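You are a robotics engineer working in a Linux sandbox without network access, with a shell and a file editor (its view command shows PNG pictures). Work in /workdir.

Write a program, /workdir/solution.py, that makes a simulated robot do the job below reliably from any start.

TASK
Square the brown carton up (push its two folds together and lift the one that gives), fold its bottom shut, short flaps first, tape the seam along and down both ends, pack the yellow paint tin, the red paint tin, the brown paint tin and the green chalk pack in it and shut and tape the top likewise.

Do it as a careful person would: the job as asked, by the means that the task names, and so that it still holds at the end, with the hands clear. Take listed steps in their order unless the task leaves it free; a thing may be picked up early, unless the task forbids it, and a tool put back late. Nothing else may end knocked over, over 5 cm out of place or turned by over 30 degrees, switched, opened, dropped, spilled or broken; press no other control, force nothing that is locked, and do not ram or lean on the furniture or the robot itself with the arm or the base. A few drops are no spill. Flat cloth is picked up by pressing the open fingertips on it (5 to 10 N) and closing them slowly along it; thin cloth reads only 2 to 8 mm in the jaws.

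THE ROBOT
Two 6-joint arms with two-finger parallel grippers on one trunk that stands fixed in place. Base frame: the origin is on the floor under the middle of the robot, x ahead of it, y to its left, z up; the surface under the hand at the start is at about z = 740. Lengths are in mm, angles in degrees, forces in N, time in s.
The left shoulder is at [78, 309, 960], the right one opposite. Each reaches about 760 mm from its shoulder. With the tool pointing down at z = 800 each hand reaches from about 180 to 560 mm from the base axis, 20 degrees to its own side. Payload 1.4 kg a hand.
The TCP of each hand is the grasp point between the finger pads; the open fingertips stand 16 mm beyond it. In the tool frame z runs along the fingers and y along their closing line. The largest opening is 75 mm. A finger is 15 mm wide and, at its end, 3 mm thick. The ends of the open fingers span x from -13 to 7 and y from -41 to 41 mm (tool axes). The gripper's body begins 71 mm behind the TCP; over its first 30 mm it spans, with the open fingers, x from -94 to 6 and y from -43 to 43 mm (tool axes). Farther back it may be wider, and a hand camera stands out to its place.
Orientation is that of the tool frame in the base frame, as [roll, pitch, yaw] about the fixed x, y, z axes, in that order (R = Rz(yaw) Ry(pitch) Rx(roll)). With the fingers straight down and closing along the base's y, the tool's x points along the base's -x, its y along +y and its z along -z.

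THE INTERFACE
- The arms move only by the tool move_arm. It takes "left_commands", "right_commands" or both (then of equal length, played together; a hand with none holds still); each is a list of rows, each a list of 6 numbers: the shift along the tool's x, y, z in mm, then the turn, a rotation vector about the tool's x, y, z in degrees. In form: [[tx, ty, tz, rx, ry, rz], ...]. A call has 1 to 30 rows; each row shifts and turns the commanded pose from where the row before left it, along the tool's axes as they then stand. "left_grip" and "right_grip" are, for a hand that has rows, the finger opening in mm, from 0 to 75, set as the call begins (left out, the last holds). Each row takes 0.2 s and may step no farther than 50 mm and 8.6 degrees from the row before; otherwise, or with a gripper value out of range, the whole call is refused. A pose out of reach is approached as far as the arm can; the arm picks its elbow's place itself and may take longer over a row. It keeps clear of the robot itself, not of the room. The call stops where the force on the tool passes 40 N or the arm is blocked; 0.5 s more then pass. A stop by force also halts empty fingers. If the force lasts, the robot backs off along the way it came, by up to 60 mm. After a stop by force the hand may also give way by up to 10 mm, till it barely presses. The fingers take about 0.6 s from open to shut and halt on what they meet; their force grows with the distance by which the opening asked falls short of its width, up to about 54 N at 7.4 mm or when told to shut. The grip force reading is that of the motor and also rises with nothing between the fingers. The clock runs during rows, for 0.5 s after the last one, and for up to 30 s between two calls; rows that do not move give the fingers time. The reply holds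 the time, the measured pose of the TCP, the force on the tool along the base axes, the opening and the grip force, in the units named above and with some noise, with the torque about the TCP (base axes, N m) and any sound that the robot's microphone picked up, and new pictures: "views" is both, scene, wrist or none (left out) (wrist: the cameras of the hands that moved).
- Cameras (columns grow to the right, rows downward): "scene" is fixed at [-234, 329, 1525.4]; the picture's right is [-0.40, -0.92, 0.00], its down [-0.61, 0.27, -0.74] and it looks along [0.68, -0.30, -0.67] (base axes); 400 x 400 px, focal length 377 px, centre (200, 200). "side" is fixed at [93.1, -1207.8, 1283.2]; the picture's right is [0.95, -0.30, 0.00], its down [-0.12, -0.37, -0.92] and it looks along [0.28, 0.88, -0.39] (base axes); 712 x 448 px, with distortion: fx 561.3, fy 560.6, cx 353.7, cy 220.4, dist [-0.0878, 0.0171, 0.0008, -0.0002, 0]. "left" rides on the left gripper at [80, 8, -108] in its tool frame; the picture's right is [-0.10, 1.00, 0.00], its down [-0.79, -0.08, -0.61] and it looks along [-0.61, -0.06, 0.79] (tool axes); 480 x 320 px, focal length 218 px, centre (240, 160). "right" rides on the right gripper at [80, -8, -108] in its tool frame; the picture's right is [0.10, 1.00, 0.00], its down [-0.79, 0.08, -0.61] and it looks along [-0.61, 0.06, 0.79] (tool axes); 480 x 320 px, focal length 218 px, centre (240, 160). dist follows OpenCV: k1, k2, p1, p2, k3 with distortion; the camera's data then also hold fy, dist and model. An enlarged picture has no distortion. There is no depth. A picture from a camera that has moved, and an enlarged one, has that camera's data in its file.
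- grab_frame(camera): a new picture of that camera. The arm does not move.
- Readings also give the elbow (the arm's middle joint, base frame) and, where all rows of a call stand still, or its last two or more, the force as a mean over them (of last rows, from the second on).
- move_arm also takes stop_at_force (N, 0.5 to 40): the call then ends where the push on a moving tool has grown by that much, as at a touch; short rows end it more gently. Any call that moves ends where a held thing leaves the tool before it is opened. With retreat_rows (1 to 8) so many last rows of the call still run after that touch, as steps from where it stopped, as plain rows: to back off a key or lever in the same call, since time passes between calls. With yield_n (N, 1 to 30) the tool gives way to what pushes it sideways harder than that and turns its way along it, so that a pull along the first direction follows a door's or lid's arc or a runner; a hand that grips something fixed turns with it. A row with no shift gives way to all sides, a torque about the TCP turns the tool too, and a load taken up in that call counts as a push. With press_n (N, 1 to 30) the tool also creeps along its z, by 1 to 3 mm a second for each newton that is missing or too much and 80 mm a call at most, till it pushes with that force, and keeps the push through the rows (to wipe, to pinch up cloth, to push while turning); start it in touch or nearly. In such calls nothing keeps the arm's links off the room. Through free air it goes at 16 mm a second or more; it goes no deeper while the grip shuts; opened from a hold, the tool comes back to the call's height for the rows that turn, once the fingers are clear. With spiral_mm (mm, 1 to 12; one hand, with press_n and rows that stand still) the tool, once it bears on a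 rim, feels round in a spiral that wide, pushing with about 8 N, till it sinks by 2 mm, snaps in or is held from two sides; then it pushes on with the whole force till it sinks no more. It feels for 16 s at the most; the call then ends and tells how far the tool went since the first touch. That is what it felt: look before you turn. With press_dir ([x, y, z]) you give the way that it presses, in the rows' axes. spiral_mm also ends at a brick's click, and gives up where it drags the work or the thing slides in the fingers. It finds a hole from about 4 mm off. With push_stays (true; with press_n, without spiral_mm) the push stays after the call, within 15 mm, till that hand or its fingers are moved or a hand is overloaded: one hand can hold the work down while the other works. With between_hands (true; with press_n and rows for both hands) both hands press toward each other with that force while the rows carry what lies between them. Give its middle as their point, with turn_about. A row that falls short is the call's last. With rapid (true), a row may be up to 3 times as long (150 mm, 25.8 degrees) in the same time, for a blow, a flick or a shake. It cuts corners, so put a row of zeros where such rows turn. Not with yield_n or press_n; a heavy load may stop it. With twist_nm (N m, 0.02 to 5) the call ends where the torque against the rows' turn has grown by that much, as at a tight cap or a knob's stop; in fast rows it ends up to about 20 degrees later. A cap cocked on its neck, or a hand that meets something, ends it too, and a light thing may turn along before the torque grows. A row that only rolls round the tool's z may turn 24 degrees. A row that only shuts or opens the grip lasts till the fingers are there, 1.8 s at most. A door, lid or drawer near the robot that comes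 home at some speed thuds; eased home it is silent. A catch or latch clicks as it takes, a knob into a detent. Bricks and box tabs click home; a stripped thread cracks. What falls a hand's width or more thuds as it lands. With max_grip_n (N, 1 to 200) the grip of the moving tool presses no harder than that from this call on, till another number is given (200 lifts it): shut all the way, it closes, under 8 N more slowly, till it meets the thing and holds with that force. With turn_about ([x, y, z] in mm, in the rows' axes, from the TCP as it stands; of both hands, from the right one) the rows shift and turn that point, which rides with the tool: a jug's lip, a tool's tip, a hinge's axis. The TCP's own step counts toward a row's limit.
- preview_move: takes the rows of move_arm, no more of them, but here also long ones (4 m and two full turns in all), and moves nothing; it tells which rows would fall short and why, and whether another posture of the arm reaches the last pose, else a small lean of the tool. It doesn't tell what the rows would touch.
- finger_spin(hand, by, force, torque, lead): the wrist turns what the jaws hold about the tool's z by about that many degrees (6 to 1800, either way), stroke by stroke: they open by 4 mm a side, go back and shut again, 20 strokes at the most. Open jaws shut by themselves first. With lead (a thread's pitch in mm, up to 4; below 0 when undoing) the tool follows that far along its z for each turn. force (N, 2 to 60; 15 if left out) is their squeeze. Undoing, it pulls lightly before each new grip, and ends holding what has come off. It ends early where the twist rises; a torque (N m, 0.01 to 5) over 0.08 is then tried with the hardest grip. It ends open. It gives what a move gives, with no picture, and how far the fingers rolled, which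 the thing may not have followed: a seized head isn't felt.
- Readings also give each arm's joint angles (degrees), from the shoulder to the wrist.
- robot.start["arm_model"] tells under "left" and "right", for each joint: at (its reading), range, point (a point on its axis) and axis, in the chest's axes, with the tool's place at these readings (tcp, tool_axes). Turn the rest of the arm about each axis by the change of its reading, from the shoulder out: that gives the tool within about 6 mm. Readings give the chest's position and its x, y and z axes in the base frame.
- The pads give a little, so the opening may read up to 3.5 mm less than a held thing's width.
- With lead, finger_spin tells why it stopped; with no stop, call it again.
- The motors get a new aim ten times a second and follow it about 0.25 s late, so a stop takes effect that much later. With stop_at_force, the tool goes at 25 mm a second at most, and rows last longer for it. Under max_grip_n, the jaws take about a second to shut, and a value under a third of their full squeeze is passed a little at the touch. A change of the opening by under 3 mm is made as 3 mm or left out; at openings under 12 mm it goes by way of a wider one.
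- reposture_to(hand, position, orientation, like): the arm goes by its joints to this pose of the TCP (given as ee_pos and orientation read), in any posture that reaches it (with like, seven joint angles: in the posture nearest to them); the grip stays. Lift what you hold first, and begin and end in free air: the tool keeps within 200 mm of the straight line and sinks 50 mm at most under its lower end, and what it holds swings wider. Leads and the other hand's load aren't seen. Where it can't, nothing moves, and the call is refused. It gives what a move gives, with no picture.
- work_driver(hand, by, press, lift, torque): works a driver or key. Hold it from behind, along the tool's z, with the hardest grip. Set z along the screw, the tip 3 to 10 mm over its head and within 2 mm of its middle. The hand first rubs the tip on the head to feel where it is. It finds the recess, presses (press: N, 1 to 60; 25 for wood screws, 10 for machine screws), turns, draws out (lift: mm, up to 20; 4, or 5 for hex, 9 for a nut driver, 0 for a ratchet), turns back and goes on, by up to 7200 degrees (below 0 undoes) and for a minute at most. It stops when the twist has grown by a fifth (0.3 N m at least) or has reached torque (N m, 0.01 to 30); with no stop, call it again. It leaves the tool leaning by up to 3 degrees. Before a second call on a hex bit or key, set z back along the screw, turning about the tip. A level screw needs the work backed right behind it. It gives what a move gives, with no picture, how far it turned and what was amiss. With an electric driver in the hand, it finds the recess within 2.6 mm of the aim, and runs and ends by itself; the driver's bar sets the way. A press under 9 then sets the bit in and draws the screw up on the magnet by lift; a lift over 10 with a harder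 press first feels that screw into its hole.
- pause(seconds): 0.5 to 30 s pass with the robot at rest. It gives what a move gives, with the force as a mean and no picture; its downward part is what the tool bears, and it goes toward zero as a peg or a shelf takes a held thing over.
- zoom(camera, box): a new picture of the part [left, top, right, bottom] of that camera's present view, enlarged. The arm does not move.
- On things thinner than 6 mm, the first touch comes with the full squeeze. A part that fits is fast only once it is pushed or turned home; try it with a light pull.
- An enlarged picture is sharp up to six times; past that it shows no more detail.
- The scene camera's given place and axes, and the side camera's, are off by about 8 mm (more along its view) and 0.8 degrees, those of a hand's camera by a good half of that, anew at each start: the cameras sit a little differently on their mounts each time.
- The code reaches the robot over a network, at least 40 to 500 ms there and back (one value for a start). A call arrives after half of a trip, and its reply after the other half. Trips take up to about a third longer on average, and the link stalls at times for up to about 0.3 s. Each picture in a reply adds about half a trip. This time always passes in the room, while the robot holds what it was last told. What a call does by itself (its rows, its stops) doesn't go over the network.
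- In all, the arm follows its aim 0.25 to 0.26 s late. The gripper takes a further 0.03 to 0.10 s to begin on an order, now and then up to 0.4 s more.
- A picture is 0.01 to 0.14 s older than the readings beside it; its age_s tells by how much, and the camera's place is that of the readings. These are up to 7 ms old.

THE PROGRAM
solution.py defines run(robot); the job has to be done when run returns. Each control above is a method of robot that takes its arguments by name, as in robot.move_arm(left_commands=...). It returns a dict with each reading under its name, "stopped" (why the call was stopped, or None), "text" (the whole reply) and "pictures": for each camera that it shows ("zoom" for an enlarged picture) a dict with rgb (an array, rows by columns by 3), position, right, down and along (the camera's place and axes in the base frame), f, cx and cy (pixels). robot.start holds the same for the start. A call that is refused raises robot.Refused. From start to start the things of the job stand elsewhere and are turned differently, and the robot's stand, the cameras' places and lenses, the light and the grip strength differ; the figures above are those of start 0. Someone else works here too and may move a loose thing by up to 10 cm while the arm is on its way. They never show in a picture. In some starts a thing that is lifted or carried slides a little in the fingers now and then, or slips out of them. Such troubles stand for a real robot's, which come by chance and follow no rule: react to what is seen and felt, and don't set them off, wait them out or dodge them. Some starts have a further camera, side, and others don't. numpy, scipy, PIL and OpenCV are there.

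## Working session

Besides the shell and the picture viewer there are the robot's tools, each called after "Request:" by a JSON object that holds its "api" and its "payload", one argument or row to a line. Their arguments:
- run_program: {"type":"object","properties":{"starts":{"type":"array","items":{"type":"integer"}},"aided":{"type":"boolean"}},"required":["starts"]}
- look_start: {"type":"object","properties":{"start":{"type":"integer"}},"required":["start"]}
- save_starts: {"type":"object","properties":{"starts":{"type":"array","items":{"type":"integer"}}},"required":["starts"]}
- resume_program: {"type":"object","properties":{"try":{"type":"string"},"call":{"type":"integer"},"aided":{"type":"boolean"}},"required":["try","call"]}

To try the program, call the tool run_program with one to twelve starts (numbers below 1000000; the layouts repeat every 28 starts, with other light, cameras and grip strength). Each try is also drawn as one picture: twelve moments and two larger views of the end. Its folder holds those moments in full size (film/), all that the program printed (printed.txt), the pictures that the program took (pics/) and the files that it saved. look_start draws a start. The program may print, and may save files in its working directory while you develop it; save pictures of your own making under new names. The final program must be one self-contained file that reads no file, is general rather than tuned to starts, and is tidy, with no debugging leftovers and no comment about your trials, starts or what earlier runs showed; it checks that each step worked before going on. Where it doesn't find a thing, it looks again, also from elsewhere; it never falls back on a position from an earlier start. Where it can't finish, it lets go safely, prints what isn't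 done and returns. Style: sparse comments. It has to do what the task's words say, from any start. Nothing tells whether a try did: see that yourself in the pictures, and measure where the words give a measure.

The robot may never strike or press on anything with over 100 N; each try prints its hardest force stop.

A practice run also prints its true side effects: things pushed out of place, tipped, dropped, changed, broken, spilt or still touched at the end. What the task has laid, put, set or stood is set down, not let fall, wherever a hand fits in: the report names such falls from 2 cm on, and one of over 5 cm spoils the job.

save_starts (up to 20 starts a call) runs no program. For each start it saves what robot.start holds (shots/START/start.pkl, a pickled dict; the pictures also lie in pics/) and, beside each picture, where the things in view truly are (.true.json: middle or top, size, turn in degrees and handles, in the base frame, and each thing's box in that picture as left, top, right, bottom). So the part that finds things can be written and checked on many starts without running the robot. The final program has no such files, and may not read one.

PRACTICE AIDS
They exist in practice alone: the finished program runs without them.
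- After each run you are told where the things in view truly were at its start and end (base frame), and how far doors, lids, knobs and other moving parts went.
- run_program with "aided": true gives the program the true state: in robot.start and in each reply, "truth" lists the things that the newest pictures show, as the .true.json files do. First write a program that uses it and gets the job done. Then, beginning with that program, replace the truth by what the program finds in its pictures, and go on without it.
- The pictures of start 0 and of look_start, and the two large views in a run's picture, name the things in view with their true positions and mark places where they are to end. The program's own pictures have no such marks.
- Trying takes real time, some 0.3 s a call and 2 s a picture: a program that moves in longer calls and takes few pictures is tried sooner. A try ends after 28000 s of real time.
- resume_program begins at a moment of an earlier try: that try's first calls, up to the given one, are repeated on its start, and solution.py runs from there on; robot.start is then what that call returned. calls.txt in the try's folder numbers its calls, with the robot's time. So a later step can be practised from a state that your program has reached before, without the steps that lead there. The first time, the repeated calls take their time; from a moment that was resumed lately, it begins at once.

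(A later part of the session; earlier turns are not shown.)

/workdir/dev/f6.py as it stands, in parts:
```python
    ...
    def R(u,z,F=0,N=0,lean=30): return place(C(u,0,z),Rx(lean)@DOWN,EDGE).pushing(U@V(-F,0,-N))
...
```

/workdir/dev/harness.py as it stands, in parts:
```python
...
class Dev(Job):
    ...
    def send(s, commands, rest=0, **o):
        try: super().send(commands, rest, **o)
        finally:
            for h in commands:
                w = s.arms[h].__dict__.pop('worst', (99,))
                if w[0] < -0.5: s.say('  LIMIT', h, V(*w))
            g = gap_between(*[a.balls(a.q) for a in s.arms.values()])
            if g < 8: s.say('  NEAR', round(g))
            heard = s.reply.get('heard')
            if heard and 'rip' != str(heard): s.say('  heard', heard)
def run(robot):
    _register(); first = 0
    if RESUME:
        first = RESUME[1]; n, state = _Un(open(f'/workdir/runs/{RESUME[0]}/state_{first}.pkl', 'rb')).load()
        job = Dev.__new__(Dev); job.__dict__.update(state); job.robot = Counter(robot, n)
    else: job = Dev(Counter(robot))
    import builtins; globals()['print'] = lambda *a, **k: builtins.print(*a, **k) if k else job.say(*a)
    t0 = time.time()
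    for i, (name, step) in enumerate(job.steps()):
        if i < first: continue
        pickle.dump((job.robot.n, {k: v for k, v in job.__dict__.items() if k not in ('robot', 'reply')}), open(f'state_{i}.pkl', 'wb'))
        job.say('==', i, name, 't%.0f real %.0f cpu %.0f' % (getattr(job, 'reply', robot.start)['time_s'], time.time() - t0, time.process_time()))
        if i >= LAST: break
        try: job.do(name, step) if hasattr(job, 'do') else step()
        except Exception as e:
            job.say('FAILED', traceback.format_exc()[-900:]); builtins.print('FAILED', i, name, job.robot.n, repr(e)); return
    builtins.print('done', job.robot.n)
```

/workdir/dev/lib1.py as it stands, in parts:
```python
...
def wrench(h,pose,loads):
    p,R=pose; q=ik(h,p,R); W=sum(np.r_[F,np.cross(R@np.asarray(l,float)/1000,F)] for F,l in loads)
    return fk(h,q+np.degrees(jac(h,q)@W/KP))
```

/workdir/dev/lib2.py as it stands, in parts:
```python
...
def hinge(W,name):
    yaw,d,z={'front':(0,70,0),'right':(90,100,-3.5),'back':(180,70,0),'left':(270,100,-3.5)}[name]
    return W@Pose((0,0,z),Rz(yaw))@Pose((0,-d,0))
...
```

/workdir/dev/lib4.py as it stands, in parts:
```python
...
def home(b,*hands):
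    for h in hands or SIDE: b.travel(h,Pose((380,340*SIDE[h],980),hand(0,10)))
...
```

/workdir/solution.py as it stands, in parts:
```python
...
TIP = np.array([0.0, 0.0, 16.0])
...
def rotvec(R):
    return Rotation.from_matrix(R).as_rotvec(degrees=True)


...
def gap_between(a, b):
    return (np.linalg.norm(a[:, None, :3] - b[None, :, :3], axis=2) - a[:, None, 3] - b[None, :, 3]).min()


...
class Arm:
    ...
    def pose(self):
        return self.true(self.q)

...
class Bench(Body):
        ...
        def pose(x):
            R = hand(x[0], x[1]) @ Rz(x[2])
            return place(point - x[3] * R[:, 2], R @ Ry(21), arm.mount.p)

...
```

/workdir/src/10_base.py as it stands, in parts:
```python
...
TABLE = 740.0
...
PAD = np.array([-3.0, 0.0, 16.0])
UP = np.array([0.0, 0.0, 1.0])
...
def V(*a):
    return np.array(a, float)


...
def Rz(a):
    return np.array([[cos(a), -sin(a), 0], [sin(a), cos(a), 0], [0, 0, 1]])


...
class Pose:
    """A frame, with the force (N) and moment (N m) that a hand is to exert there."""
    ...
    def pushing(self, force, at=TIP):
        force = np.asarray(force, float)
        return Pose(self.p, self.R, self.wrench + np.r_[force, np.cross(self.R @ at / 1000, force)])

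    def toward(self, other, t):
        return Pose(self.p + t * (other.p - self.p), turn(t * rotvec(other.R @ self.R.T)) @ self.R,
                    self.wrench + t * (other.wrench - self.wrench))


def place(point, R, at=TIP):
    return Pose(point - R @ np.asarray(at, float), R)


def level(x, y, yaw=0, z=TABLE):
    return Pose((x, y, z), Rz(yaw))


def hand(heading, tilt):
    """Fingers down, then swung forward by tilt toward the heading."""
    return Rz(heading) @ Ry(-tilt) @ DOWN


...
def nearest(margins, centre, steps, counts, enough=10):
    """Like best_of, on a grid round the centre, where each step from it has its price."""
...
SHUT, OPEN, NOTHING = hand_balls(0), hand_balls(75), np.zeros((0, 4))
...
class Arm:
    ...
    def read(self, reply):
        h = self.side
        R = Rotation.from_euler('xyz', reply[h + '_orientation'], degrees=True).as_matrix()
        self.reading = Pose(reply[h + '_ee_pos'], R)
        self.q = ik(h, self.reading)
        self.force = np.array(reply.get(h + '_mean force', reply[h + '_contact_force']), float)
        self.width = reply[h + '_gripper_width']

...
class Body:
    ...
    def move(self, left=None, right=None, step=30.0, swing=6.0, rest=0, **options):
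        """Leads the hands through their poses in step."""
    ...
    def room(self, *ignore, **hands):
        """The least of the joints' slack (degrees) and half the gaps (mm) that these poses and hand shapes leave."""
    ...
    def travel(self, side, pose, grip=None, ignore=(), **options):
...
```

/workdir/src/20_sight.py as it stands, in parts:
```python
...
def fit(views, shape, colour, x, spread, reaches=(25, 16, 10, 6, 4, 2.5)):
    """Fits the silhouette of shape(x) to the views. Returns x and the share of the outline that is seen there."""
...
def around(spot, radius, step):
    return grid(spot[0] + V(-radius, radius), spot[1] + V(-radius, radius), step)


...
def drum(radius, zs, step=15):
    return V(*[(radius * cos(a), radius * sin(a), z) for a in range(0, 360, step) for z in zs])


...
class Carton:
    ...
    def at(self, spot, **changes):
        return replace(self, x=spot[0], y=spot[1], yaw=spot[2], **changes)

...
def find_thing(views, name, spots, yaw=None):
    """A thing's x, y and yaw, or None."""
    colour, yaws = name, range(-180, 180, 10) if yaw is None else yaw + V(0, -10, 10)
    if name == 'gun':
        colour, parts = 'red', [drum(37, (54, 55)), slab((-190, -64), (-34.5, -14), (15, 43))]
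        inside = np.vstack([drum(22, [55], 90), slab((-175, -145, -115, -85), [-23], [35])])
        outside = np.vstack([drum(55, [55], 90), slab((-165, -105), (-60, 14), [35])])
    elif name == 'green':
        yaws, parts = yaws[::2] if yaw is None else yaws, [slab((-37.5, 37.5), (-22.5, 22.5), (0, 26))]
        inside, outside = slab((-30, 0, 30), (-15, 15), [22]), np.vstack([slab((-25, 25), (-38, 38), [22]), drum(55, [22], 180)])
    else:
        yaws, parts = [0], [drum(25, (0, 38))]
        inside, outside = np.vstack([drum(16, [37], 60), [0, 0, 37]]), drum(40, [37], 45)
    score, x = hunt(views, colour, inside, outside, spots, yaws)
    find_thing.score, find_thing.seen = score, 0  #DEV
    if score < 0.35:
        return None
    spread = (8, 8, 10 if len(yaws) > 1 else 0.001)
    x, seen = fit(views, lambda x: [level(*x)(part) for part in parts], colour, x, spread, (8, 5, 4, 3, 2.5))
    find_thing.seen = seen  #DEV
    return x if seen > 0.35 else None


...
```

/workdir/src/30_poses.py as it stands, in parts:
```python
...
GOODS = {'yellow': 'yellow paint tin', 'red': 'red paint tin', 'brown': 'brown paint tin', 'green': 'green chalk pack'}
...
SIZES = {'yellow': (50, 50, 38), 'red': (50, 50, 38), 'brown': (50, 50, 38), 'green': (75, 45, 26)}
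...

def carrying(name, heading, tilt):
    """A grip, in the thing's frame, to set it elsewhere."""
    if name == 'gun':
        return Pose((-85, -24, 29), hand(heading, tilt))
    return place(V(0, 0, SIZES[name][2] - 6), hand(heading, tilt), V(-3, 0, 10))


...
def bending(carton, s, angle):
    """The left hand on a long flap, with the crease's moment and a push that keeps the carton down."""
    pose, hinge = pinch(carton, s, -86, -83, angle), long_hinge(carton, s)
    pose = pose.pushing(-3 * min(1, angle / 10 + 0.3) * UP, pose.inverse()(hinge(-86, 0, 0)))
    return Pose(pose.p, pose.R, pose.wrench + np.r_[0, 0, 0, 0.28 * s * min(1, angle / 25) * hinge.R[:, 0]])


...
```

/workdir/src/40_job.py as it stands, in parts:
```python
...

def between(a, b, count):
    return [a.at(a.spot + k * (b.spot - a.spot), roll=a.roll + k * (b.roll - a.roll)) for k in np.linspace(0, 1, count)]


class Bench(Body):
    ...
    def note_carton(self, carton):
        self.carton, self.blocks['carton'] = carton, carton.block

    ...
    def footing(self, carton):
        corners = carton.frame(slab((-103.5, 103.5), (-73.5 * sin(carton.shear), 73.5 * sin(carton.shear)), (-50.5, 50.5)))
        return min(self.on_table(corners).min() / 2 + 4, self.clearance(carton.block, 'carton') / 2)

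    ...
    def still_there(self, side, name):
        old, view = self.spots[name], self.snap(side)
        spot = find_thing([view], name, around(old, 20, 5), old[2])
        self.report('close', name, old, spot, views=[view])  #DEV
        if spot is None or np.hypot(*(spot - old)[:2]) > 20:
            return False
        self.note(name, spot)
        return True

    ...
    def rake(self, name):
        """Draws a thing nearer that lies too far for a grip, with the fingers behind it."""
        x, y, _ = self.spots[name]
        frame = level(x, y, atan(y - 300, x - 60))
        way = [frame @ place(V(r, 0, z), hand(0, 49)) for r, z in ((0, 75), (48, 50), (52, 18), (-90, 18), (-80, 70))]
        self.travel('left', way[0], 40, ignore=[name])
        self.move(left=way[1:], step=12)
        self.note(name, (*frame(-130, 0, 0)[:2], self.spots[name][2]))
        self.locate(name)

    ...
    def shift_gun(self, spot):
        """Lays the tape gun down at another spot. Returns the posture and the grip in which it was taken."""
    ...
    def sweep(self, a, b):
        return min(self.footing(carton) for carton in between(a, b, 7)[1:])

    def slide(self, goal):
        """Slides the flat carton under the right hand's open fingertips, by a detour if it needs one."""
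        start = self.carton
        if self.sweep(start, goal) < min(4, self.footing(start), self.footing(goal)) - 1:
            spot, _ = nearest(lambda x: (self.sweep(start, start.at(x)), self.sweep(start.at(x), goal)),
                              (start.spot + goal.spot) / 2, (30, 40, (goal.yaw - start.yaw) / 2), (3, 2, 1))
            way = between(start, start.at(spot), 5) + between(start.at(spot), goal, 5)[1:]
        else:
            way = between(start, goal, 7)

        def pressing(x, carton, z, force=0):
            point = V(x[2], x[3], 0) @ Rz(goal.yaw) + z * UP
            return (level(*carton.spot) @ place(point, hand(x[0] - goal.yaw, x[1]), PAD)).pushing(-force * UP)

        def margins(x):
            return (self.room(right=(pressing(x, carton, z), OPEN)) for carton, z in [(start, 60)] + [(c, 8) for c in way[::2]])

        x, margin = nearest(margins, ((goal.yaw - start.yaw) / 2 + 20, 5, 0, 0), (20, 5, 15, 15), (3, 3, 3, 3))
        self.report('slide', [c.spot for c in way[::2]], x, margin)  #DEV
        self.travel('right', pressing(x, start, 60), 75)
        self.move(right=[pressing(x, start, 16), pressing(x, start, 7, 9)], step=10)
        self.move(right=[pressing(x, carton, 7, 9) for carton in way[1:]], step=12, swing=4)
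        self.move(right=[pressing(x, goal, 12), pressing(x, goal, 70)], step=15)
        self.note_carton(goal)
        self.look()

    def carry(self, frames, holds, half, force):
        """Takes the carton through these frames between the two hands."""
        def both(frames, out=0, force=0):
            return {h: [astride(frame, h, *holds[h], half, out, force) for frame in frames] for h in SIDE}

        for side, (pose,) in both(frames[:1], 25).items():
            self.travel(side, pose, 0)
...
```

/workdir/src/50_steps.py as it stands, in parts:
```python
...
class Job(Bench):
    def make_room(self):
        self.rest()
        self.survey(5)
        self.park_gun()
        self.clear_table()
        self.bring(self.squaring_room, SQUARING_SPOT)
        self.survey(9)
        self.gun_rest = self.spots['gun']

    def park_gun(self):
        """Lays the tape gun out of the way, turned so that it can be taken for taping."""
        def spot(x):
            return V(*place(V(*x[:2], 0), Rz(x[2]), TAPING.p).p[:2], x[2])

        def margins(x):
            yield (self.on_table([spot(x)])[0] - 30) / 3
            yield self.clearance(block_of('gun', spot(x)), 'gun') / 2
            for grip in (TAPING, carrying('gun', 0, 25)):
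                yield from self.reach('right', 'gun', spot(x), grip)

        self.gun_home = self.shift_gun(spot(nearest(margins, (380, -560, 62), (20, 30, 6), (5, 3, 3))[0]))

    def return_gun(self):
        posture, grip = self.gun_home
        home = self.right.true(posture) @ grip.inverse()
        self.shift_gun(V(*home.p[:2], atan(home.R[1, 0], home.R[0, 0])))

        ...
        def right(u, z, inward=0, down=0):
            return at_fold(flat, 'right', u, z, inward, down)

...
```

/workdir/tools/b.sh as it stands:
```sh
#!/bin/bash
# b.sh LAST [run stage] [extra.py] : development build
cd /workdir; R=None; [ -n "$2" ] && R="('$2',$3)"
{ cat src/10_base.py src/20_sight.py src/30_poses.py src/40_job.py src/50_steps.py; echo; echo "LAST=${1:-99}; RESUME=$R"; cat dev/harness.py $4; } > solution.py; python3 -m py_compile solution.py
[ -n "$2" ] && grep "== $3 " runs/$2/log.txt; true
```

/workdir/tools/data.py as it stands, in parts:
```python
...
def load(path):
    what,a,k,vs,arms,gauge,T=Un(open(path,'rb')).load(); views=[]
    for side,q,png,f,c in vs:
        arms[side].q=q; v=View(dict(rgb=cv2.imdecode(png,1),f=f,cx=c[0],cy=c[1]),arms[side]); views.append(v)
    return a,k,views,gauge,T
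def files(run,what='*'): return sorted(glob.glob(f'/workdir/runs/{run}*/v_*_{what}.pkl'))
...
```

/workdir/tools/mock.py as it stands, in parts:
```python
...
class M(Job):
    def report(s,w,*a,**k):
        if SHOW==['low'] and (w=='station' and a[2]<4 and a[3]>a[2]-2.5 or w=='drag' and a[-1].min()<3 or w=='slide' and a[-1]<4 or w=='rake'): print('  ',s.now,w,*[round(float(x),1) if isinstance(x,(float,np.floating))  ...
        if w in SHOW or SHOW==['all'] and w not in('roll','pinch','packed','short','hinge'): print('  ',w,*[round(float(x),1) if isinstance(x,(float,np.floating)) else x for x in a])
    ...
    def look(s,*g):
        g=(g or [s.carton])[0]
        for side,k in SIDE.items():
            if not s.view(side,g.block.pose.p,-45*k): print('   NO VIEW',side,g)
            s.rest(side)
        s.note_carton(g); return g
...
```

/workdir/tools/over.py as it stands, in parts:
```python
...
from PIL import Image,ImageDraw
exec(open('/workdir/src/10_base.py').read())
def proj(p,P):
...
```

View /workdir/scratch/a.png

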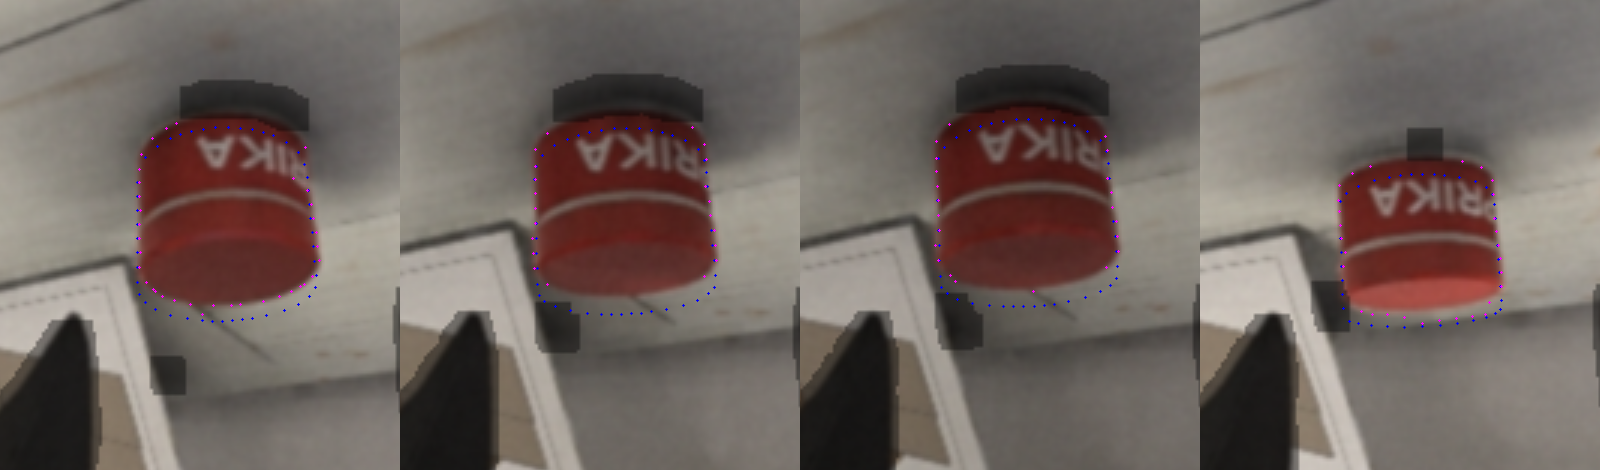

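```bash
cd /workdir; python3 - <<'E'
p='/workdir/src/20_sight.py'; s=open(p).read()
s=s.replace('''"""A thing's x, y and yaw, or None."""''','''"""A thing's x, y, yaw and the height at which it seems to stand, or None."""''')
s=s.replace("yaws, parts = [0], [drum(25, (0, 38))]","yaws, parts = [0], [drum(24, (3.5, 38))]")
s=s.replace('''    spread = (8, 8, 10 if len(yaws) > 1 else 0.001)
    x, seen = fit(views, lambda x: [level(*x)(part) for part in parts], colour, x, spread, (8, 5, 4, 3, 2.5))''','''    spread, reaches = (8, 8, 10 if len(yaws) > 1 else 0.001, 3), (14, 9, 6, 4, 3, 3)[2 * (yaw is None):]
    x, seen = fit(views, lambda x: [level(*x)(part) for part in parts], colour, [*x, TABLE], spread, reaches)''')
open(p,'w').write(s)
p='/workdir/src/40_job.py'; s=open(p).read()
s=s.replace("np.hypot(*(spot - old)[:2]) > 20","np.hypot(*spot[:2] - old[:2]) > 20")
s=s.replace("x, y, _ = self.spots[name]","x, y = self.spots[name][:2]")
s=s.replace("        self.shift_gun(V(*home.p","        self.shift_gun(V(*home.p")
open(p,'w').write(s)
p='/workdir/src/50_steps.py'; s=open(p).read()
s=s.replace("self.gun_rest = self.spots['gun']","self.gun_rest = self.spots['gun'][:3]")
open(p,'w').write(s)
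p='/workdir/src/30_poses.py'; s=open(p).read()
s=s.replace("    return place(V(0, 0, SIZES[name][2] - 6), hand(heading, tilt), V(-3, 0, 10))","    return place(V(0, 0, 20 if name == 'green' else 28), hand(heading, tilt), V(-3, 0, 10 if name == 'green' else 7))")
open(p,'w').write(s)
E
cat > scratch/t2.py <<'E'
exec(open('/workdir/tools/data.py').read())
for f in files('089','close'):
    a,k,views,gauge,T=load(f); n=a[0]; t=T[GOODS.get(n,'red tape gun')]; c=gauge(V(*t['centre'])+(n=='gun')*Rz(t['yaw'])@V(36,8.5,0))
    x=find_thing(views,n,around(a[1],20,5),a[1][2]); print(n,x[:2]-c[:2],x[2:],round(find_thing.seen,2),end=' | ')
a,k,views,gauge,T=load(files('089','calibrate')[0])
for n in ('gun',*GOODS):
    t=T[GOODS.get(n,'red tape gun')]; c=gauge(V(*t['centre'])+(n=='gun')*Rz(t['yaw'])@V(36,8.5,0)); x=find_thing(views,n,around(c,40,10)); print('\n',n,x[:2]-c[:2],x[2:],round(find_thing.seen,2),end='')
E
python3 scratch/t2.py; tools/b.sh 3
```

```text
gun [-4.2 -2.8] [ 10.5 740.3] 0.95 | gun [-3.  -0.7] [ 10.6 740.1] 0.98 | yellow [-0.5 -0.6] [ -0.  739.4] 0.7 | yellow [-0.6 -0.8] [ -0.  739.3] 0.76 | yellow [-0.6 -1. ] [ -0.  739.9] 0.65 | yellow [-2.  -0.6] [ -0.  740.1] 0.69 | red [-1.2 -0.1] [ -0.  737.7] 0.98 | red [-0.5 -1.4] [  0.  736.5] 0.98 | red [-3.6  1.5] [ -0. 737.] 0.98 | red [-2.4  1.3] [ -0.  736.5] 0.97 | red [-1.   0.9] [  0.  736.3] 0.95 | red [-2.8  1.9] [ -0.  736.3] 0.95 | red [-1.6  0.6] [ -0. 737.] 0.98 | red [-2.7  1.4] [ -0.  735.3] 1.06 | red [-2.2  0.7] [ -0.  736.6] 0.98 | red [-2.2  1. ] [ -0.  735.3] 1.03 | red [-3.5  1.3] [ -0.  736.9] 0.98 | red [-7.3  3. ] [ -0.  738.5] 0.71 | 
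 gun [0.3 2. ] [ 11.5 740.5] 0.94
 yellow [ 0.3 -0.5] [  0.  738.2] 0.95
 red [0.5 0.4] [  0.  736.9] 0.92
 brown [0.8 0. ] [ -0. 739.] 0.79
 green [ 2.  -0.3] [-69.9 740. ] 0.8
```

Request:
{"api": "run_program", "payload": {
  "starts": [6],
  "aided": true
}}

```text
start 6: the program ran to its end; ended at 739 s after 412 calls; force stops 0; side effects: none; picture: runs/090_start6/film.png
truly, at the start (base frame, mm): brown carton middle [420.0, -60.0, 742.0], turned -90.0 degrees; yellow paint tin middle [457.0, 199.0, 759.0], turned 2.0 degrees; brown carton inside top [375.0, -60.0, 813.0], turned -90.0 degrees; red paint tin middle [604.0, 130.0, 759.0], turned -175.0 degrees; brown paint tin middle [474.0, 302.0, 759.0], turned -159.0 degrees; green chalk pack middle [342.0, 296.0, 753.0], turned -70.0 degrees; brown carton left bottom flap middle [338.0, -30.0, 748.0], turned to 0.0 degrees (shut 90.0, open 0.0); brown carton front bottom flap middle [334.0, -60.0, 742.0], turned to 0.0 degrees (shut 90.0, open 0.0); brown carton left wall middle [420.0, -30.0, 748.0], turned to 2.0 degrees (shut 90.0, open 0.0); brown carton back bottom flap middle [334.0, -200.0, 751.0], turned to 0.0 degrees (shut 90.0, open 0.0); brown carton right bottom flap middle [338.0, -230.0, 744.0], turned to -0.0 degrees (shut 90.0, open 0.0); brown carton back wall middle [420.0, -200.0, 751.0], turned to 178.0 degrees (shut 90.0, open 0.0); brown carton left top flap middle [502.0, -30.0, 748.0], turned to 0.0 degrees (shut 90.0, open 0.0); brown carton front top flap middle [506.0, -60.0, 742.0], turned to 0.0 degrees (shut 90.0, open 0.0); brown carton right wall middle [420.0, -230.0, 744.0], turned to 2.0 degrees (shut 90.0, open 0.0); brown carton back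 top flap middle [506.0, -200.0, 751.0], turned to 0.0 degrees (shut 90.0, open 0.0)
truly, at the end (base frame, mm): brown carton middle [438.0, -85.0, 742.0], turned -86.0 degrees; yellow paint tin middle [460.0, 440.0, 759.0], turned 17.0 degrees; brown carton inside top [394.0, -89.0, 813.0], turned -86.0 degrees; red paint tin middle [365.0, 440.0, 759.0], turned 172.0 degrees; brown paint tin middle [474.0, 302.0, 759.0], turned -159.0 degrees; green chalk pack middle [342.0, 296.0, 753.0], turned -70.0 degrees; red tape gun middle [398.0, -512.0, 769.0], turned 55.0 degrees; brown carton right bottom flap middle [368.0, -261.0, 744.0], turned to 0.0 degrees (shut 90.0, open 0.0); brown carton back bottom flap middle [362.0, -231.0, 751.0], turned to 0.0 degrees (shut 90.0, open 0.0); brown carton right wall middle [450.0, -255.0, 744.0], turned to 2.0 degrees (shut 90.0, open 0.0); brown carton back wall middle [448.0, -225.0, 751.0], turned to 178.0 degrees (shut 90.0, open 0.0); brown carton right top flap middle [532.0, -249.0, 744.0], turned to 0.0 degrees (shut 90.0, open 0.0); brown carton back top flap middle [534.0, -219.0, 751.0], turned to 0.0 degrees (shut 90.0, open 0.0); brown carton front bottom flap middle [352.0, -91.0, 742.0], turned to 0.1 degrees (shut 90.0, open 0.0)
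truly, parts that move: brown carton left bottom flap turns from 90 (shut) to 0 (open) degrees: 0 at the start, 0 to 0 on the way, 0 at the end; brown carton front bottom flap turns from 90 (shut) to 0 (open) degrees: 0 at the start, 0 to 0.1 on the way, 0.1 at the end; brown carton left wall turns from 90 (shut) to 0 (open) degrees: 2 at the start, 2 to 2 on the way, 2 at the end; brown carton back bottom flap turns from 90 (shut) to 0 (open) degrees: 0 at the start, 0 to 0 on the way, 0 at the end; brown carton right bottom flap turns from 90 (shut) to 0 (open) degrees: -0 at the start, -0 to -0 on the way, 0 at the end; brown carton back wall turns from 90 (shut) to 0 (open) degrees: 178 at the start, 178 to 178 on the way, 178 at the end; brown carton left top flap turns from 90 (shut) to 0 (open) degrees: 0 at the start, 0 to 0 on the way, 0 at the end; brown carton front top flap turns from 90 (shut) to 0 (open) degrees: 0 at the start, 0 to 0.1 on the way, 0.1 at the end
FAILED 1 square the carton up 412 Trouble('the carton does not stay open')
```

```bash
cd /workdir; cut -c1-260 runs/090_start6/log.txt | tail -n +4
```

```text
41 close gun [ 483.9 -439.    11.3  740.7] [ 479.2 -442.8   10.8  740. ] 1.00 0.95 true [ 483.5 -440.7  769. ] 10.00 0
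43 close gun [ 479.2 -442.8   10.8  740. ] [ 480.  -441.2   10.7  739.9] 1.00 0.97 true [ 483.5 -440.7  769. ] 10.00 0
64 close yellow [451.8 199.5  -0.  738. ] [452.  199.7  -0.  738.9] 0.92 0.75 true [451.5 199.7 759. ] 2.00 0
66 close yellow [452.  199.7  -0.  738.9] [452.5 200.2  -0.  738.9] 0.73 0.74 true [451.5 199.7 759. ] 2.00 0
88 close red [599.  131.5   0.  736.9] [597.1 131.   -0.  738.1] 1.00 0.97 true [598.6 130.9 759. ] -175.00 0
90 close red [597.1 131.   -0.  738.1] [598.  130.4   0.  736.9] 0.99 1.00 true [598.6 130.9 759. ] -175.00 0
111 station squaring_room [455 -90 -84] 10.00 -3.76
111 slide ([ 415.  -129.4  -89.9] [ 428.3 -116.3  -87.9] [ 441.7 -103.1  -86. ] [455. -90. -84.]) [23.  5.  0.  0.] 10.00
121 look [429 -108 -92.3 r-90 s2 U-0,-0,-0,-0 L-0,-0,0,0] 0.96 | true [ 429.5 -109.4  746.5] y-91.9 t0 s2
121 station squaring_room [455 -90 -84] 10.00 -2.95
121 slide ([ 429.3 -108.4  -92.3] [ 437.8 -102.3  -89.5] [446.4 -96.1 -86.8] [455. -90. -84.]) [24.1  5.   0.   0. ] 10.00
131 look [430 -108 -92.4 r-90 s2 U-0,-0,-0,-0 L-0,-0,0,0] 0.95 | true [ 429.5 -109.4  746.5] y-91.9 t0 s2
131 station squaring_room [455 -90 -84] 10.00 -2.95
131 slide ([ 429.7 -108.2  -92.4] [ 438.1 -102.2  -89.6] [446.6 -96.1 -86.8] [455. -90. -84.]) [24.2  5.   0.   0. ] 10.00
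141 look [433 -107 -92.7 r-90 s2 U-0,-0,-0,-0 L-0,-0,0,0] 0.94 | true [ 432.5 -107.4  746.5] y-91.9 t0 s2
141 station squaring_room [455 -90 -84] 10.00 -2.94
141 slide ([ 432.8 -106.8  -92.7] [ 440.2 -101.2  -89.8] [447.6 -95.6 -86.9] [455. -90. -84.]) [24.3  5.   0.   0. ] 10.00
151 look [434 -106 -92.7 r-90 s2 U-0,-0,-0,-0 L-0,-0,0,0] 0.97 | true [ 434.  -106.4  746.5] y-91.9 t0 s2
203 calibrate [ 433.1 -107.1  -92.7] 0.98 true [ 438.8 -107.1] -92.29 [-0.  -0.4  0.3 -1.6  0.2 -2.4] [-0.7 -1.   1.   1.  -0.9  1.8]
203 survey leaflet[ 790. -153.  -88.] gun[ 404.  -474.    55.9  744.8] yellow[457.1 440.7  -0.  737.7] red[362.  440.1  -0.  740.4] brown[469.5 301.7  -0.  739.4] green[338.2 296.5 110.5 740.4] leaflet [ 7.  -0.6] gun [0.5 3.6] yellow [-0.8  1. ] red [-0.9 -0.
203 == 1 square the carton up t349 real 233 cpu 12
203 station squaring_room [440 -90 -78] 10.00 -5.30
203 slide ([ 433.1 -107.1  -92.7] [ 435.4 -101.4  -87.8] [437.7 -95.7 -82.9] [440. -90. -78.]) [27.3  5.   0.   0. ] 10.00
213 look [433 -106 -92.6 r-90 s2 U0,-0,-0,-0 L-0,-0,0,0] 0.99 | true [ 432.8 -106.1  746.5] y-92.4 t0 s2
213 station squaring_room [440 -90 -78] 10.00 -5.29
213 slide ([ 433.3 -105.9  -92.6] [ 435.5 -100.6  -87.7] [437.8 -95.3 -82.9] [440. -90. -78.]) [27.3  5.   0.   0. ] 10.00
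223 look [433 -106 -92.0 r-90 s2 U0,-0,-0,-0 L-0,-0,0,0] 1.00 | true [ 433.3 -106.1  746.5] y-92.4 t0 s2
223 station squaring_room [440 -90 -78] 10.00 -5.26
223 slide ([ 433.4 -105.9  -92. ] [ 435.6 -100.6  -87.3] [437.8 -95.3 -82.7] [440. -90. -78.]) [27.  5.  0.  0.] 10.00
233 look [433 -105 -91.7 r-90 s2 U0,-0,-0,-0 L-0,-0,0,0] 1.00 | true [ 432.8 -105.1  746.5] y-91.4 t0 s2
233 station squaring_room [440 -90 -78] 10.00 -5.26
233 slide ([ 433.2 -104.9  -91.7] [ 435.4 -100.   -87.2] [437.7 -95.  -82.6] [440. -90. -78.]) [26.9  5.   0.   0. ] 10.00
243 look [433 -104 -91.5 r-90 s2 U0,-0,-0,-0 L-0,-0,0,0] 0.99 | true [ 432.8 -105.1  746.5] y-91.4 t0 s2
259 hinge [19.2  2.9]
273 look [430 -161 -88.0 r-90 s2 U0,-0,-0,-0 L-0,-0,0,0] 1.00 | true [ 429.4 -161.6  746.5] y-88.4 t0 s2
273 station squaring_room [440 -90 -78] 10.00 -16.66
273 slide ([ 429.7 -160.6  -88. ] [ 433.2 -137.   -84.7] [ 436.6 -113.5  -81.3] [440. -90. -78.]) [25.  5.  0.  0.] 10.00
283 look [430 -111 -86.0 r-90 s2 U0,-0,-0,-0 L-0,-0,0,0] 1.00 | true [ 429.8 -111.6  746.5] y-86.4 t0 s2
283 station squaring_room [440 -90 -78] 10.00 -5.03
283 slide ([ 430.2 -111.   -86. ] [ 433.5 -104.   -83.3] [436.7 -97.  -80.7] [440. -90. -78.]) [24.  5.  0.  0.] 10.00
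293 look [430 -108 -86.0 r-90 s2 U0,-0,-0,-0 L-0,-0,0,0] 1.00 | true [ 429.8 -108.6  746.5] y-86.4 t0 s2
293 station squaring_room [440 -90 -78] 10.00 -5.03
293 slide ([ 430.1 -108.4  -86. ] [ 433.4 -102.3  -83.3] [436.7 -96.1 -80.7] [440. -90. -78.]) [24.  5.  0.  0.] 10.00
303 look [430 -107 -86.0 r-90 s2 U0,-0,-0,-0 L-0,0,0,0] 1.00 | true [ 429.8 -107.6  746.5] y-86.4 t0 s2
303 station squaring_room [440 -90 -78] 10.00 -5.03
303 slide ([ 430.3 -107.1  -86. ] [ 433.5 -101.4  -83.4] [436.8 -95.7 -80.7] [440. -90. -78.]) [24.  5.  0.  0.] 10.00
313 look [430 -107 -86.1 r-90 s2 U0,-0,-0,-0 L-0,0,0,0] 1.00 | true [ 429.8 -107.6  746.5] y-86.4 t0 s2
329 hinge [79.9  2.8]
342 look [436 -144 -87.1 r-90 s2 U0,-0,-0,-0 L-0,0,0,0] 1.02 | true [ 435.6 -144.1  746.5] y-87.4 t0 s2
342 station squaring_room [440 -90 -78] 10.00 -11.08
342 slide ([ 435.7 -144.   -87.1] [ 437.2 -126.   -84. ] [ 438.6 -108.   -81. ] [440. -90. -78.]) [24.5  5.   0.   0. ] 10.00
352 look [432 -107 -85.3 r-90 s2 U0,-0,-0,-0 L-0,0,0,0] 1.00 | true [ 431.8 -107.1  746.5] y-85.4 t0 s2
352 station squaring_room [440 -90 -78] 10.00 -4.64
352 slide ([ 432.3 -107.   -85.3] [ 434.8 -101.3  -82.9] [437.4 -95.7 -80.4] [440. -90. -78.]) [23.7  5.   0.   0. ] 10.00
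362 look [432 -107 -85.4 r-90 s2 U0,-0,-0,-0 L-0,0,0,0] 1.00 | true [ 431.8 -107.1  746.5] y-85.4 t0 s2
362 station squaring_room [440 -90 -78] 10.00 -4.68
362 slide ([ 432.  -106.7  -85.4] [ 434.6 -101.1  -82.9] [437.3 -95.6 -80.5] [440. -90. -78.]) [23.7  5.   0.   0. ] 10.00
372 look [432 -106 -85.5 r-90 s2 U0,-0,-0,-0 L-0,0,0,0] 1.00 | true [ 431.8 -106.6  746.5] y-85.4 t0 s2
372 station squaring_room [440 -90 -78] 10.00 -4.66
372 slide ([ 432.  -106.4  -85.5] [ 434.7 -100.9  -83. ] [437.3 -95.5 -80.5] [440. -90. -78.]) [23.7  5.   0.   0. ] 10.00
382 look [432 -106 -85.5 r-90 s2 U0,-0,-0,-0 L-0,0,0,0] 1.00 | true [ 431.8 -106.1  746.5] y-85.4 t0 s2
398 hinge [12.1  2.6]
412 look [437 -155 -86.4 r-90 s2 U0,-0,-0,-0 L-0,0,0,0] 1.00 | true [ 437.  -155.1  746.5] y-86.4 t0 s2
412 FAILED Traceback (most recent call last):
  File "solution.py", line 1759, in run
    try: job.do(name, step) if hasattr(job, 'do') else step()
                                                       ~~~~^^
  File "solution.py", line 1424, in square
    raise Trouble('the carton does not stay open')
<run_path>.Trouble: the carton does not stay open
```

```bash
cd /workdir; head -14 runs/025_start6/printed.txt | cut -c1-200; diff <(tail -28 runs/025_start6/solution.py) dev/f6.py; python3 - <<'E'
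p='/workdir/dev/harness.py'; s=open(p).read()
s=s.replace("            g = gap_between(*[a.balls","""                a = s.arms[h]
                with open('trace.txt', 'a') as f: print(s.robot.n, h[0], 'tip', a.pose(TIP), 'err', a.pose(TIP) - a.aim(TIP), 'rot', rotvec(a.pose.R @ a.aim.R.T), 'F', a.aim.wrench[:3], a.force, 'w', a.width, file=f)
            g = gap_between(*[a.balls""")
s=s.replace("traceback.format_exc()[-900:]","[l.strip()[18:] for l in traceback.format_exc().split('\\n') if 'File' in l][1:], repr(e)")
open(p,'w').write(s)
E
sed -n 250,264p runs/090_start6/calls.txt | cut -c1-200
```

```text
  9 r p [ 419.3 -302.   759. ] err [-0.7  2.6  0.8] rot [ 1.1  0.  -0.3] F [ 4.1 -6.6 -1.2] w 0.0
  10 l p [414.2  54.1 759. ] err [-5.8  0.1  3.1] rot [ 0.3  0.9 -0.5] F [-2.2 23.7 10.6] w 0.0
  10 r p [ 418.6 -296.1  761.3] err [-1.4  8.5  3.2] rot [ 1.8 -0.  -0.3] F [  7.2 -23.7   0.4] w 0.0
u0 232.08333029547592
  11 l p [414.2  54.3 758.9] err [-5.8  0.3  3. ] rot [ 0.4  0.9 -0.5] F [-0.8 22.5 10.9] w 0.0
  11 r p [ 422.1 -292.5  782.2] err [ 2.1  0.1 -0.1] rot [ 0.8 -1.1  0.1] F [ -0.6 -23.3  -0.3] w 0.0
  T 12 brown[421, -53, 742]y-90t0 insid[376, -53, 814]y-90t th=11
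   fold [221.7   2.3  30. ]
  13 l p [415.4  57.2 758.2] err [-4.6  3.2  2.4] rot [ 0.8  1.  -0.1] F [ 0.1 11.   7.5] w 0.0
  13 r p [ 422.6 -265.4  845.3] err [2.6 1.5 2.2] rot [-0.  -0.8  0.4] F [ 0.  -9.8  2.8] w 0.0
  T 14 brown[421, -54, 742]y-90t0 insid[376, -54, 814]y-90t th=41
   fold [194.9   2.7  93. ]
  15 l p [415.9  60.4 756.9] err [-4.1  4.3  2.5] rot [0.7 1.4 0.2] F [0.5 4.9 5.9] w 0.0
  15 r p [ 422.2 -202.5  887.5] err [2.2 6.2 2.8] rot [ 0.8 -0.6  0.4] F [ 0.1 -3.3  0.3] w 0.0
250 439.7 s move_arm
251 441.6 s move_arm
252 443.0 s move_arm
253 443.8 s move_arm
254 444.6 s move_arm
255 445.4 s move_arm
256 446.1 s move_arm
257 446.9 s move_arm
258 448.3 s move_arm
259 450.3 s move_arm
260 456.9 s move_arm
261 457.9 s move_arm
262 460.3 s move_arm
263 462.9 s move_arm
264 466.2 s move_arm
```

```bash
cd /workdir; python3 - <<'E'
p='/workdir/src/40_job.py'; s=open(p).read()
a=s.index("        start = self.carton\n        if self.sweep"); b=s.index("    def carry")
s=s[:a]+'''        start = self.carton
        way = between(start, goal)
        if self.sweep(start, goal) < min(4, self.footing(start), self.footing(goal)) - 1:
            spot, _ = nearest(lambda x: (self.sweep(start, start.at(x)), self.sweep(start.at(x), goal)),
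                              (start.spot + goal.spot) / 2, (30, 40, (goal.yaw - start.yaw) / 2), (3, 2, 1))
            way = between(start, start.at(spot)) + between(start.at(spot), goal)[1:]

        def pressing(x, carton, z, force=0):
            point = V(x[2], x[3], 0) @ Rz(goal.yaw) + z * UP
            return (level(*carton.spot) @ place(point, hand(x[0] - goal.yaw, x[1]), PAD)).pushing(-force * UP)

        def margins(x):
            for carton, z in ((start, 60), (start, 8), (way[len(way) // 2], 8), (goal, 8)):
                yield self.room(right=(pressing(x, carton, z), OPEN))

        x, margin = nearest(margins, ((goal.yaw - start.yaw) / 2 + 20, 5, 0, 0), (20, 5, 15, 15), (3, 3, 3, 3))
        self.report('slide', [c.spot for c in (start, way[len(way) // 2], goal)], x, margin)  #DEV
        self.travel('right', pressing(x, start, 60), 75)
        self.move(right=[pressing(x, start, 16), pressing(x, start, 7, 8)], step=10)
        pull, twist = np.zeros(3), 0
        for carton in way[1:] + [goal] * 3:
            aim = pressing(x, carton, 7, 8)
            self.move(right=aim.pushing(pull).twisting(twist * UP), step=12, swing=4)
            pull = np.clip(pull + (0.2, 0.2, 0) * (aim(TIP) - self.right.pose(TIP)), -8, 8)
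            twist = np.clip(twist + 0.1 * rotvec(aim.R @ self.right.pose.R.T)[2], -0.5, 0.5)
        self.move(right=[pressing(x, goal, 7, 3), pressing(x, goal, 14), pressing(x, goal, 70)], step=15)
        self.note_carton(goal)
        self.look()

'''+s[b:]
s=s.replace('''def between(a, b, count):
''','''def between(a, b, count=None):
    count = count or int(np.linalg.norm((b.spot - a.spot) / (18, 18, 7))) + 3
''')
open(p,'w').write(s)
p='/workdir/src/10_base.py'; s=open(p).read()
s=s.replace('''    def toward(self''','''    def twisting(self, moment):
        return Pose(self.p, self.R, self.wrench + np.r_[0, 0, 0, moment])

    def toward(self''')
open(p,'w').write(s)
p='/workdir/src/30_poses.py'; s=open(p).read()
s=s.replace("    return Pose(pose.p, pose.R, pose.wrench + np.r_[0, 0, 0, 0.28 * s * min(1, angle / 25) * hinge.R[:, 0]])","    return pose.twisting(0.28 * s * min(1, angle / 25) * hinge.R[:, 0])")
open(p,'w').write(s)
p='/workdir/src/50_steps.py'; s=open(p).read()
s=s.replace("(380, -560, 62), (20, 30, 6), (5, 3, 3)","(340, -630, 50), (20, 30, 6), (7, 5, 3)")
open(p,'w').write(s)
E
cat > scratch/x.py <<'E'
SQUARING_SPOT=(440,-120,-88)
_old=Job.squaring_room
def squaring_room(s,c):
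    del_=s.blocks.pop('gun',None)
    r=list(_old(s,c))
    if del_: s.blocks['gun']=del_
    return r
Job.squaring_room=squaring_room
E
python3 tools/mock.py put,station 1 6 3 0 | head -30; tools/b.sh 3 090_start6 1 scratch/x.py
```

```text
start 6
   put gun [ 382. -556.   44.]
   put yellow [420. 380.  14.]
   put red [280. 380. -13.]
   station squaring_room [ 440 -120  -90] 10.0 10
  calls 40 cpu 0
start 3
   put gun [ 450. -561.   38.]
   put red [480. 360.  23.]
   put yellow [440. 280.  42.]
   put brown [420. 400.  43.]
   station squaring_room [ 455 -120  -90] 10.0 8.7
  calls 52 cpu 0
start 0
   put gun [ 402. -586.   44.]
   put green [480. 360. -30.]
   put yellow [360. 360.  42.]
   put red [440. 280. -11.]
   put brown [320. 280.  58.]
   station squaring_room [ 395 -150  -90] 10.0 -36.2
   station squaring_room [ 395 -150  -90] 10.0 10
  calls 86 cpu 1
203 == 1 square the carton up t349 real 233 cpu 12
```

Request:
{"api": "resume_program", "payload": {
  "try": "090_start6",
  "call": 203,
  "aided": true
}}

```text
start 6: the program ran to its end; ended at 430 s after 42 calls; force stops 0; side effects: none; picture: runs/091_start6/film.png
truly, at the start (base frame, mm): brown carton middle [420.0, -60.0, 742.0], turned -90.0 degrees; yellow paint tin middle [457.0, 199.0, 759.0], turned 2.0 degrees; brown carton inside top [375.0, -60.0, 813.0], turned -90.0 degrees; red paint tin middle [604.0, 130.0, 759.0], turned -175.0 degrees; brown paint tin middle [474.0, 302.0, 759.0], turned -159.0 degrees; green chalk pack middle [342.0, 296.0, 753.0], turned -70.0 degrees; brown carton left bottom flap middle [338.0, -30.0, 748.0], turned to 0.0 degrees (shut 90.0, open 0.0); brown carton front bottom flap middle [334.0, -60.0, 742.0], turned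 to 0.0 degrees (shut 90.0, open 0.0); brown carton left wall middle [420.0, -30.0, 748.0], turned to 2.0 degrees (shut 90.0, open 0.0); brown carton back bottom flap middle [334.0, -200.0, 751.0], turned to 0.0 degrees (shut 90.0, open 0.0); brown carton right bottom flap middle [338.0, -230.0, 744.0], turned to -0.0 degrees (shut 90.0, open 0.0); brown carton back wall middle [420.0, -200.0, 751.0], turned to 178.0 degrees (shut 90.0, open 0.0); brown carton left top flap middle [502.0, -30.0, 748.0], turned to 0.0 degrees (shut 90.0, open 0.0); brown carton front top flap middle [506.0, -60.0, 742.0], turned to 0.0 degrees (shut 90.0, open 0.0); brown carton right wall middle [420.0, -230.0, 744.0], turned to 2.0 degrees (shut 90.0, open 0.0); brown carton back top flap middle [506.0, -200.0, 751.0], turned to 0.0 degrees (shut 90.0, open 0.0)
truly, at the end (base frame, mm): brown carton middle [340.0, 20.0, 861.0], turned -84.0 degrees; yellow paint tin middle [460.0, 440.0, 759.0], turned 17.0 degrees; brown carton inside top [411.0, 28.0, 906.0], turned -84.0 degrees; red paint tin middle [365.0, 440.0, 759.0], turned 172.0 degrees; brown paint tin middle [474.0, 302.0, 759.0], turned -159.0 degrees; green chalk pack middle [342.0, 296.0, 753.0], turned -70.0 degrees; red tape gun middle [398.0, -512.0, 769.0], turned 55.0 degrees; brown carton left bottom flap middle [400.0, 108.0, 944.0], turned to 0.0 degrees (shut 90.0, open 0.0); brown carton right bottom flap middle [421.0, -94.0, 944.0], turned to -0.0 degrees (shut 90.0, open 0.0); brown carton left wall middle [400.0, 108.0, 861.0], turned to 72.5 degrees (shut 90.0, open 0.0); brown carton right wall middle [421.0, -94.0, 861.0], turned to 72.5 degrees (shut 90.0, open 0.0); brown carton front bottom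 flap middle [340.0, 20.0, 948.0], turned to 0.4 degrees (shut 90.0, open 0.0); brown carton left top flap middle [400.0, 108.0, 779.0], turned to 0.0 degrees (shut 90.0, open 0.0); brown carton right top flap middle [421.0, -94.0, 779.0], turned to -0.0 degrees (shut 90.0, open 0.0); brown carton back bottom flap middle [484.0, -6.0, 948.0], turned to -4.9 degrees (shut 90.0, open 0.0)
truly, parts that move: brown carton left bottom flap turns from 90 (shut) to 0 (open) degrees: 0 at the start, 0 to 0 on the way, 0 at the end; brown carton front bottom flap turns from 90 (shut) to 0 (open) degrees: 0 at the start, 0 to 0.4 on the way, 0.4 at the end; brown carton left wall turns from 90 (shut) to 0 (open) degrees: 2 at the start, 2 to 135 on the way, 72.5 at the end; brown carton back bottom flap turns from 90 (shut) to 0 (open) degrees: 0 at the start, -19 to 0.4 on the way, -4.9 at the end; brown carton right bottom flap turns from 90 (shut) to 0 (open) degrees: -0 at the start, -0 to -0 on the way, -0 at the end; brown carton back wall turns from 90 (shut) to 0 (open) degrees: 178 at the start, 45 to 178 on the way, 107.5 at the end; brown carton left top flap turns from 90 (shut) to 0 (open) degrees: 0 at the start, 0 to 0 on the way, 0 at the end; brown carton front top flap turns from 90 (shut) to 0 (open) degrees: 0 at the start, 0 to 3.6 on the way, 1.2 at the end
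done 245
```

```bash
cd /workdir; ls; cat runs/091_start6/log.txt | tail -60; wc -l src/*.py dev/harness.py
```

```text
__pycache__
dev
pics
runs
scratch
shots
solution.py
src
start0
tools
203 == 1 square the carton up t349 real 0 cpu 0
203 station squaring_room [ 440 -120  -88] 10.00 10
219 hinge [83.7  2.8]
232 look [448 -1 -94.2 r-90 s81 U0,2,-1,-2 L0,0,0,1] 0.94 | true [447.   -1.7 813. ] y-94.4 t0 s81
232 == 2 stand it on its top t399 real 25 cpu 1
232 station standing_room [405   0 -84] 10.00 -95.56
235 pinch 2.50
245 look [408 8 -84.0 r0 s72 U2,1,-3,-1 L-1,0,0,1] 0.91 | true [405.6   7.1 861. ] y-84.4 t90 s72 kb=-5
245 == 3 fold the bottom's short flaps t430 real 41 cpu 2
  437 src/10_base.py
  337 src/20_sight.py
  149 src/30_poses.py
  418 src/40_job.py
  343 src/50_steps.py
   87 dev/harness.py
 1771 total
```

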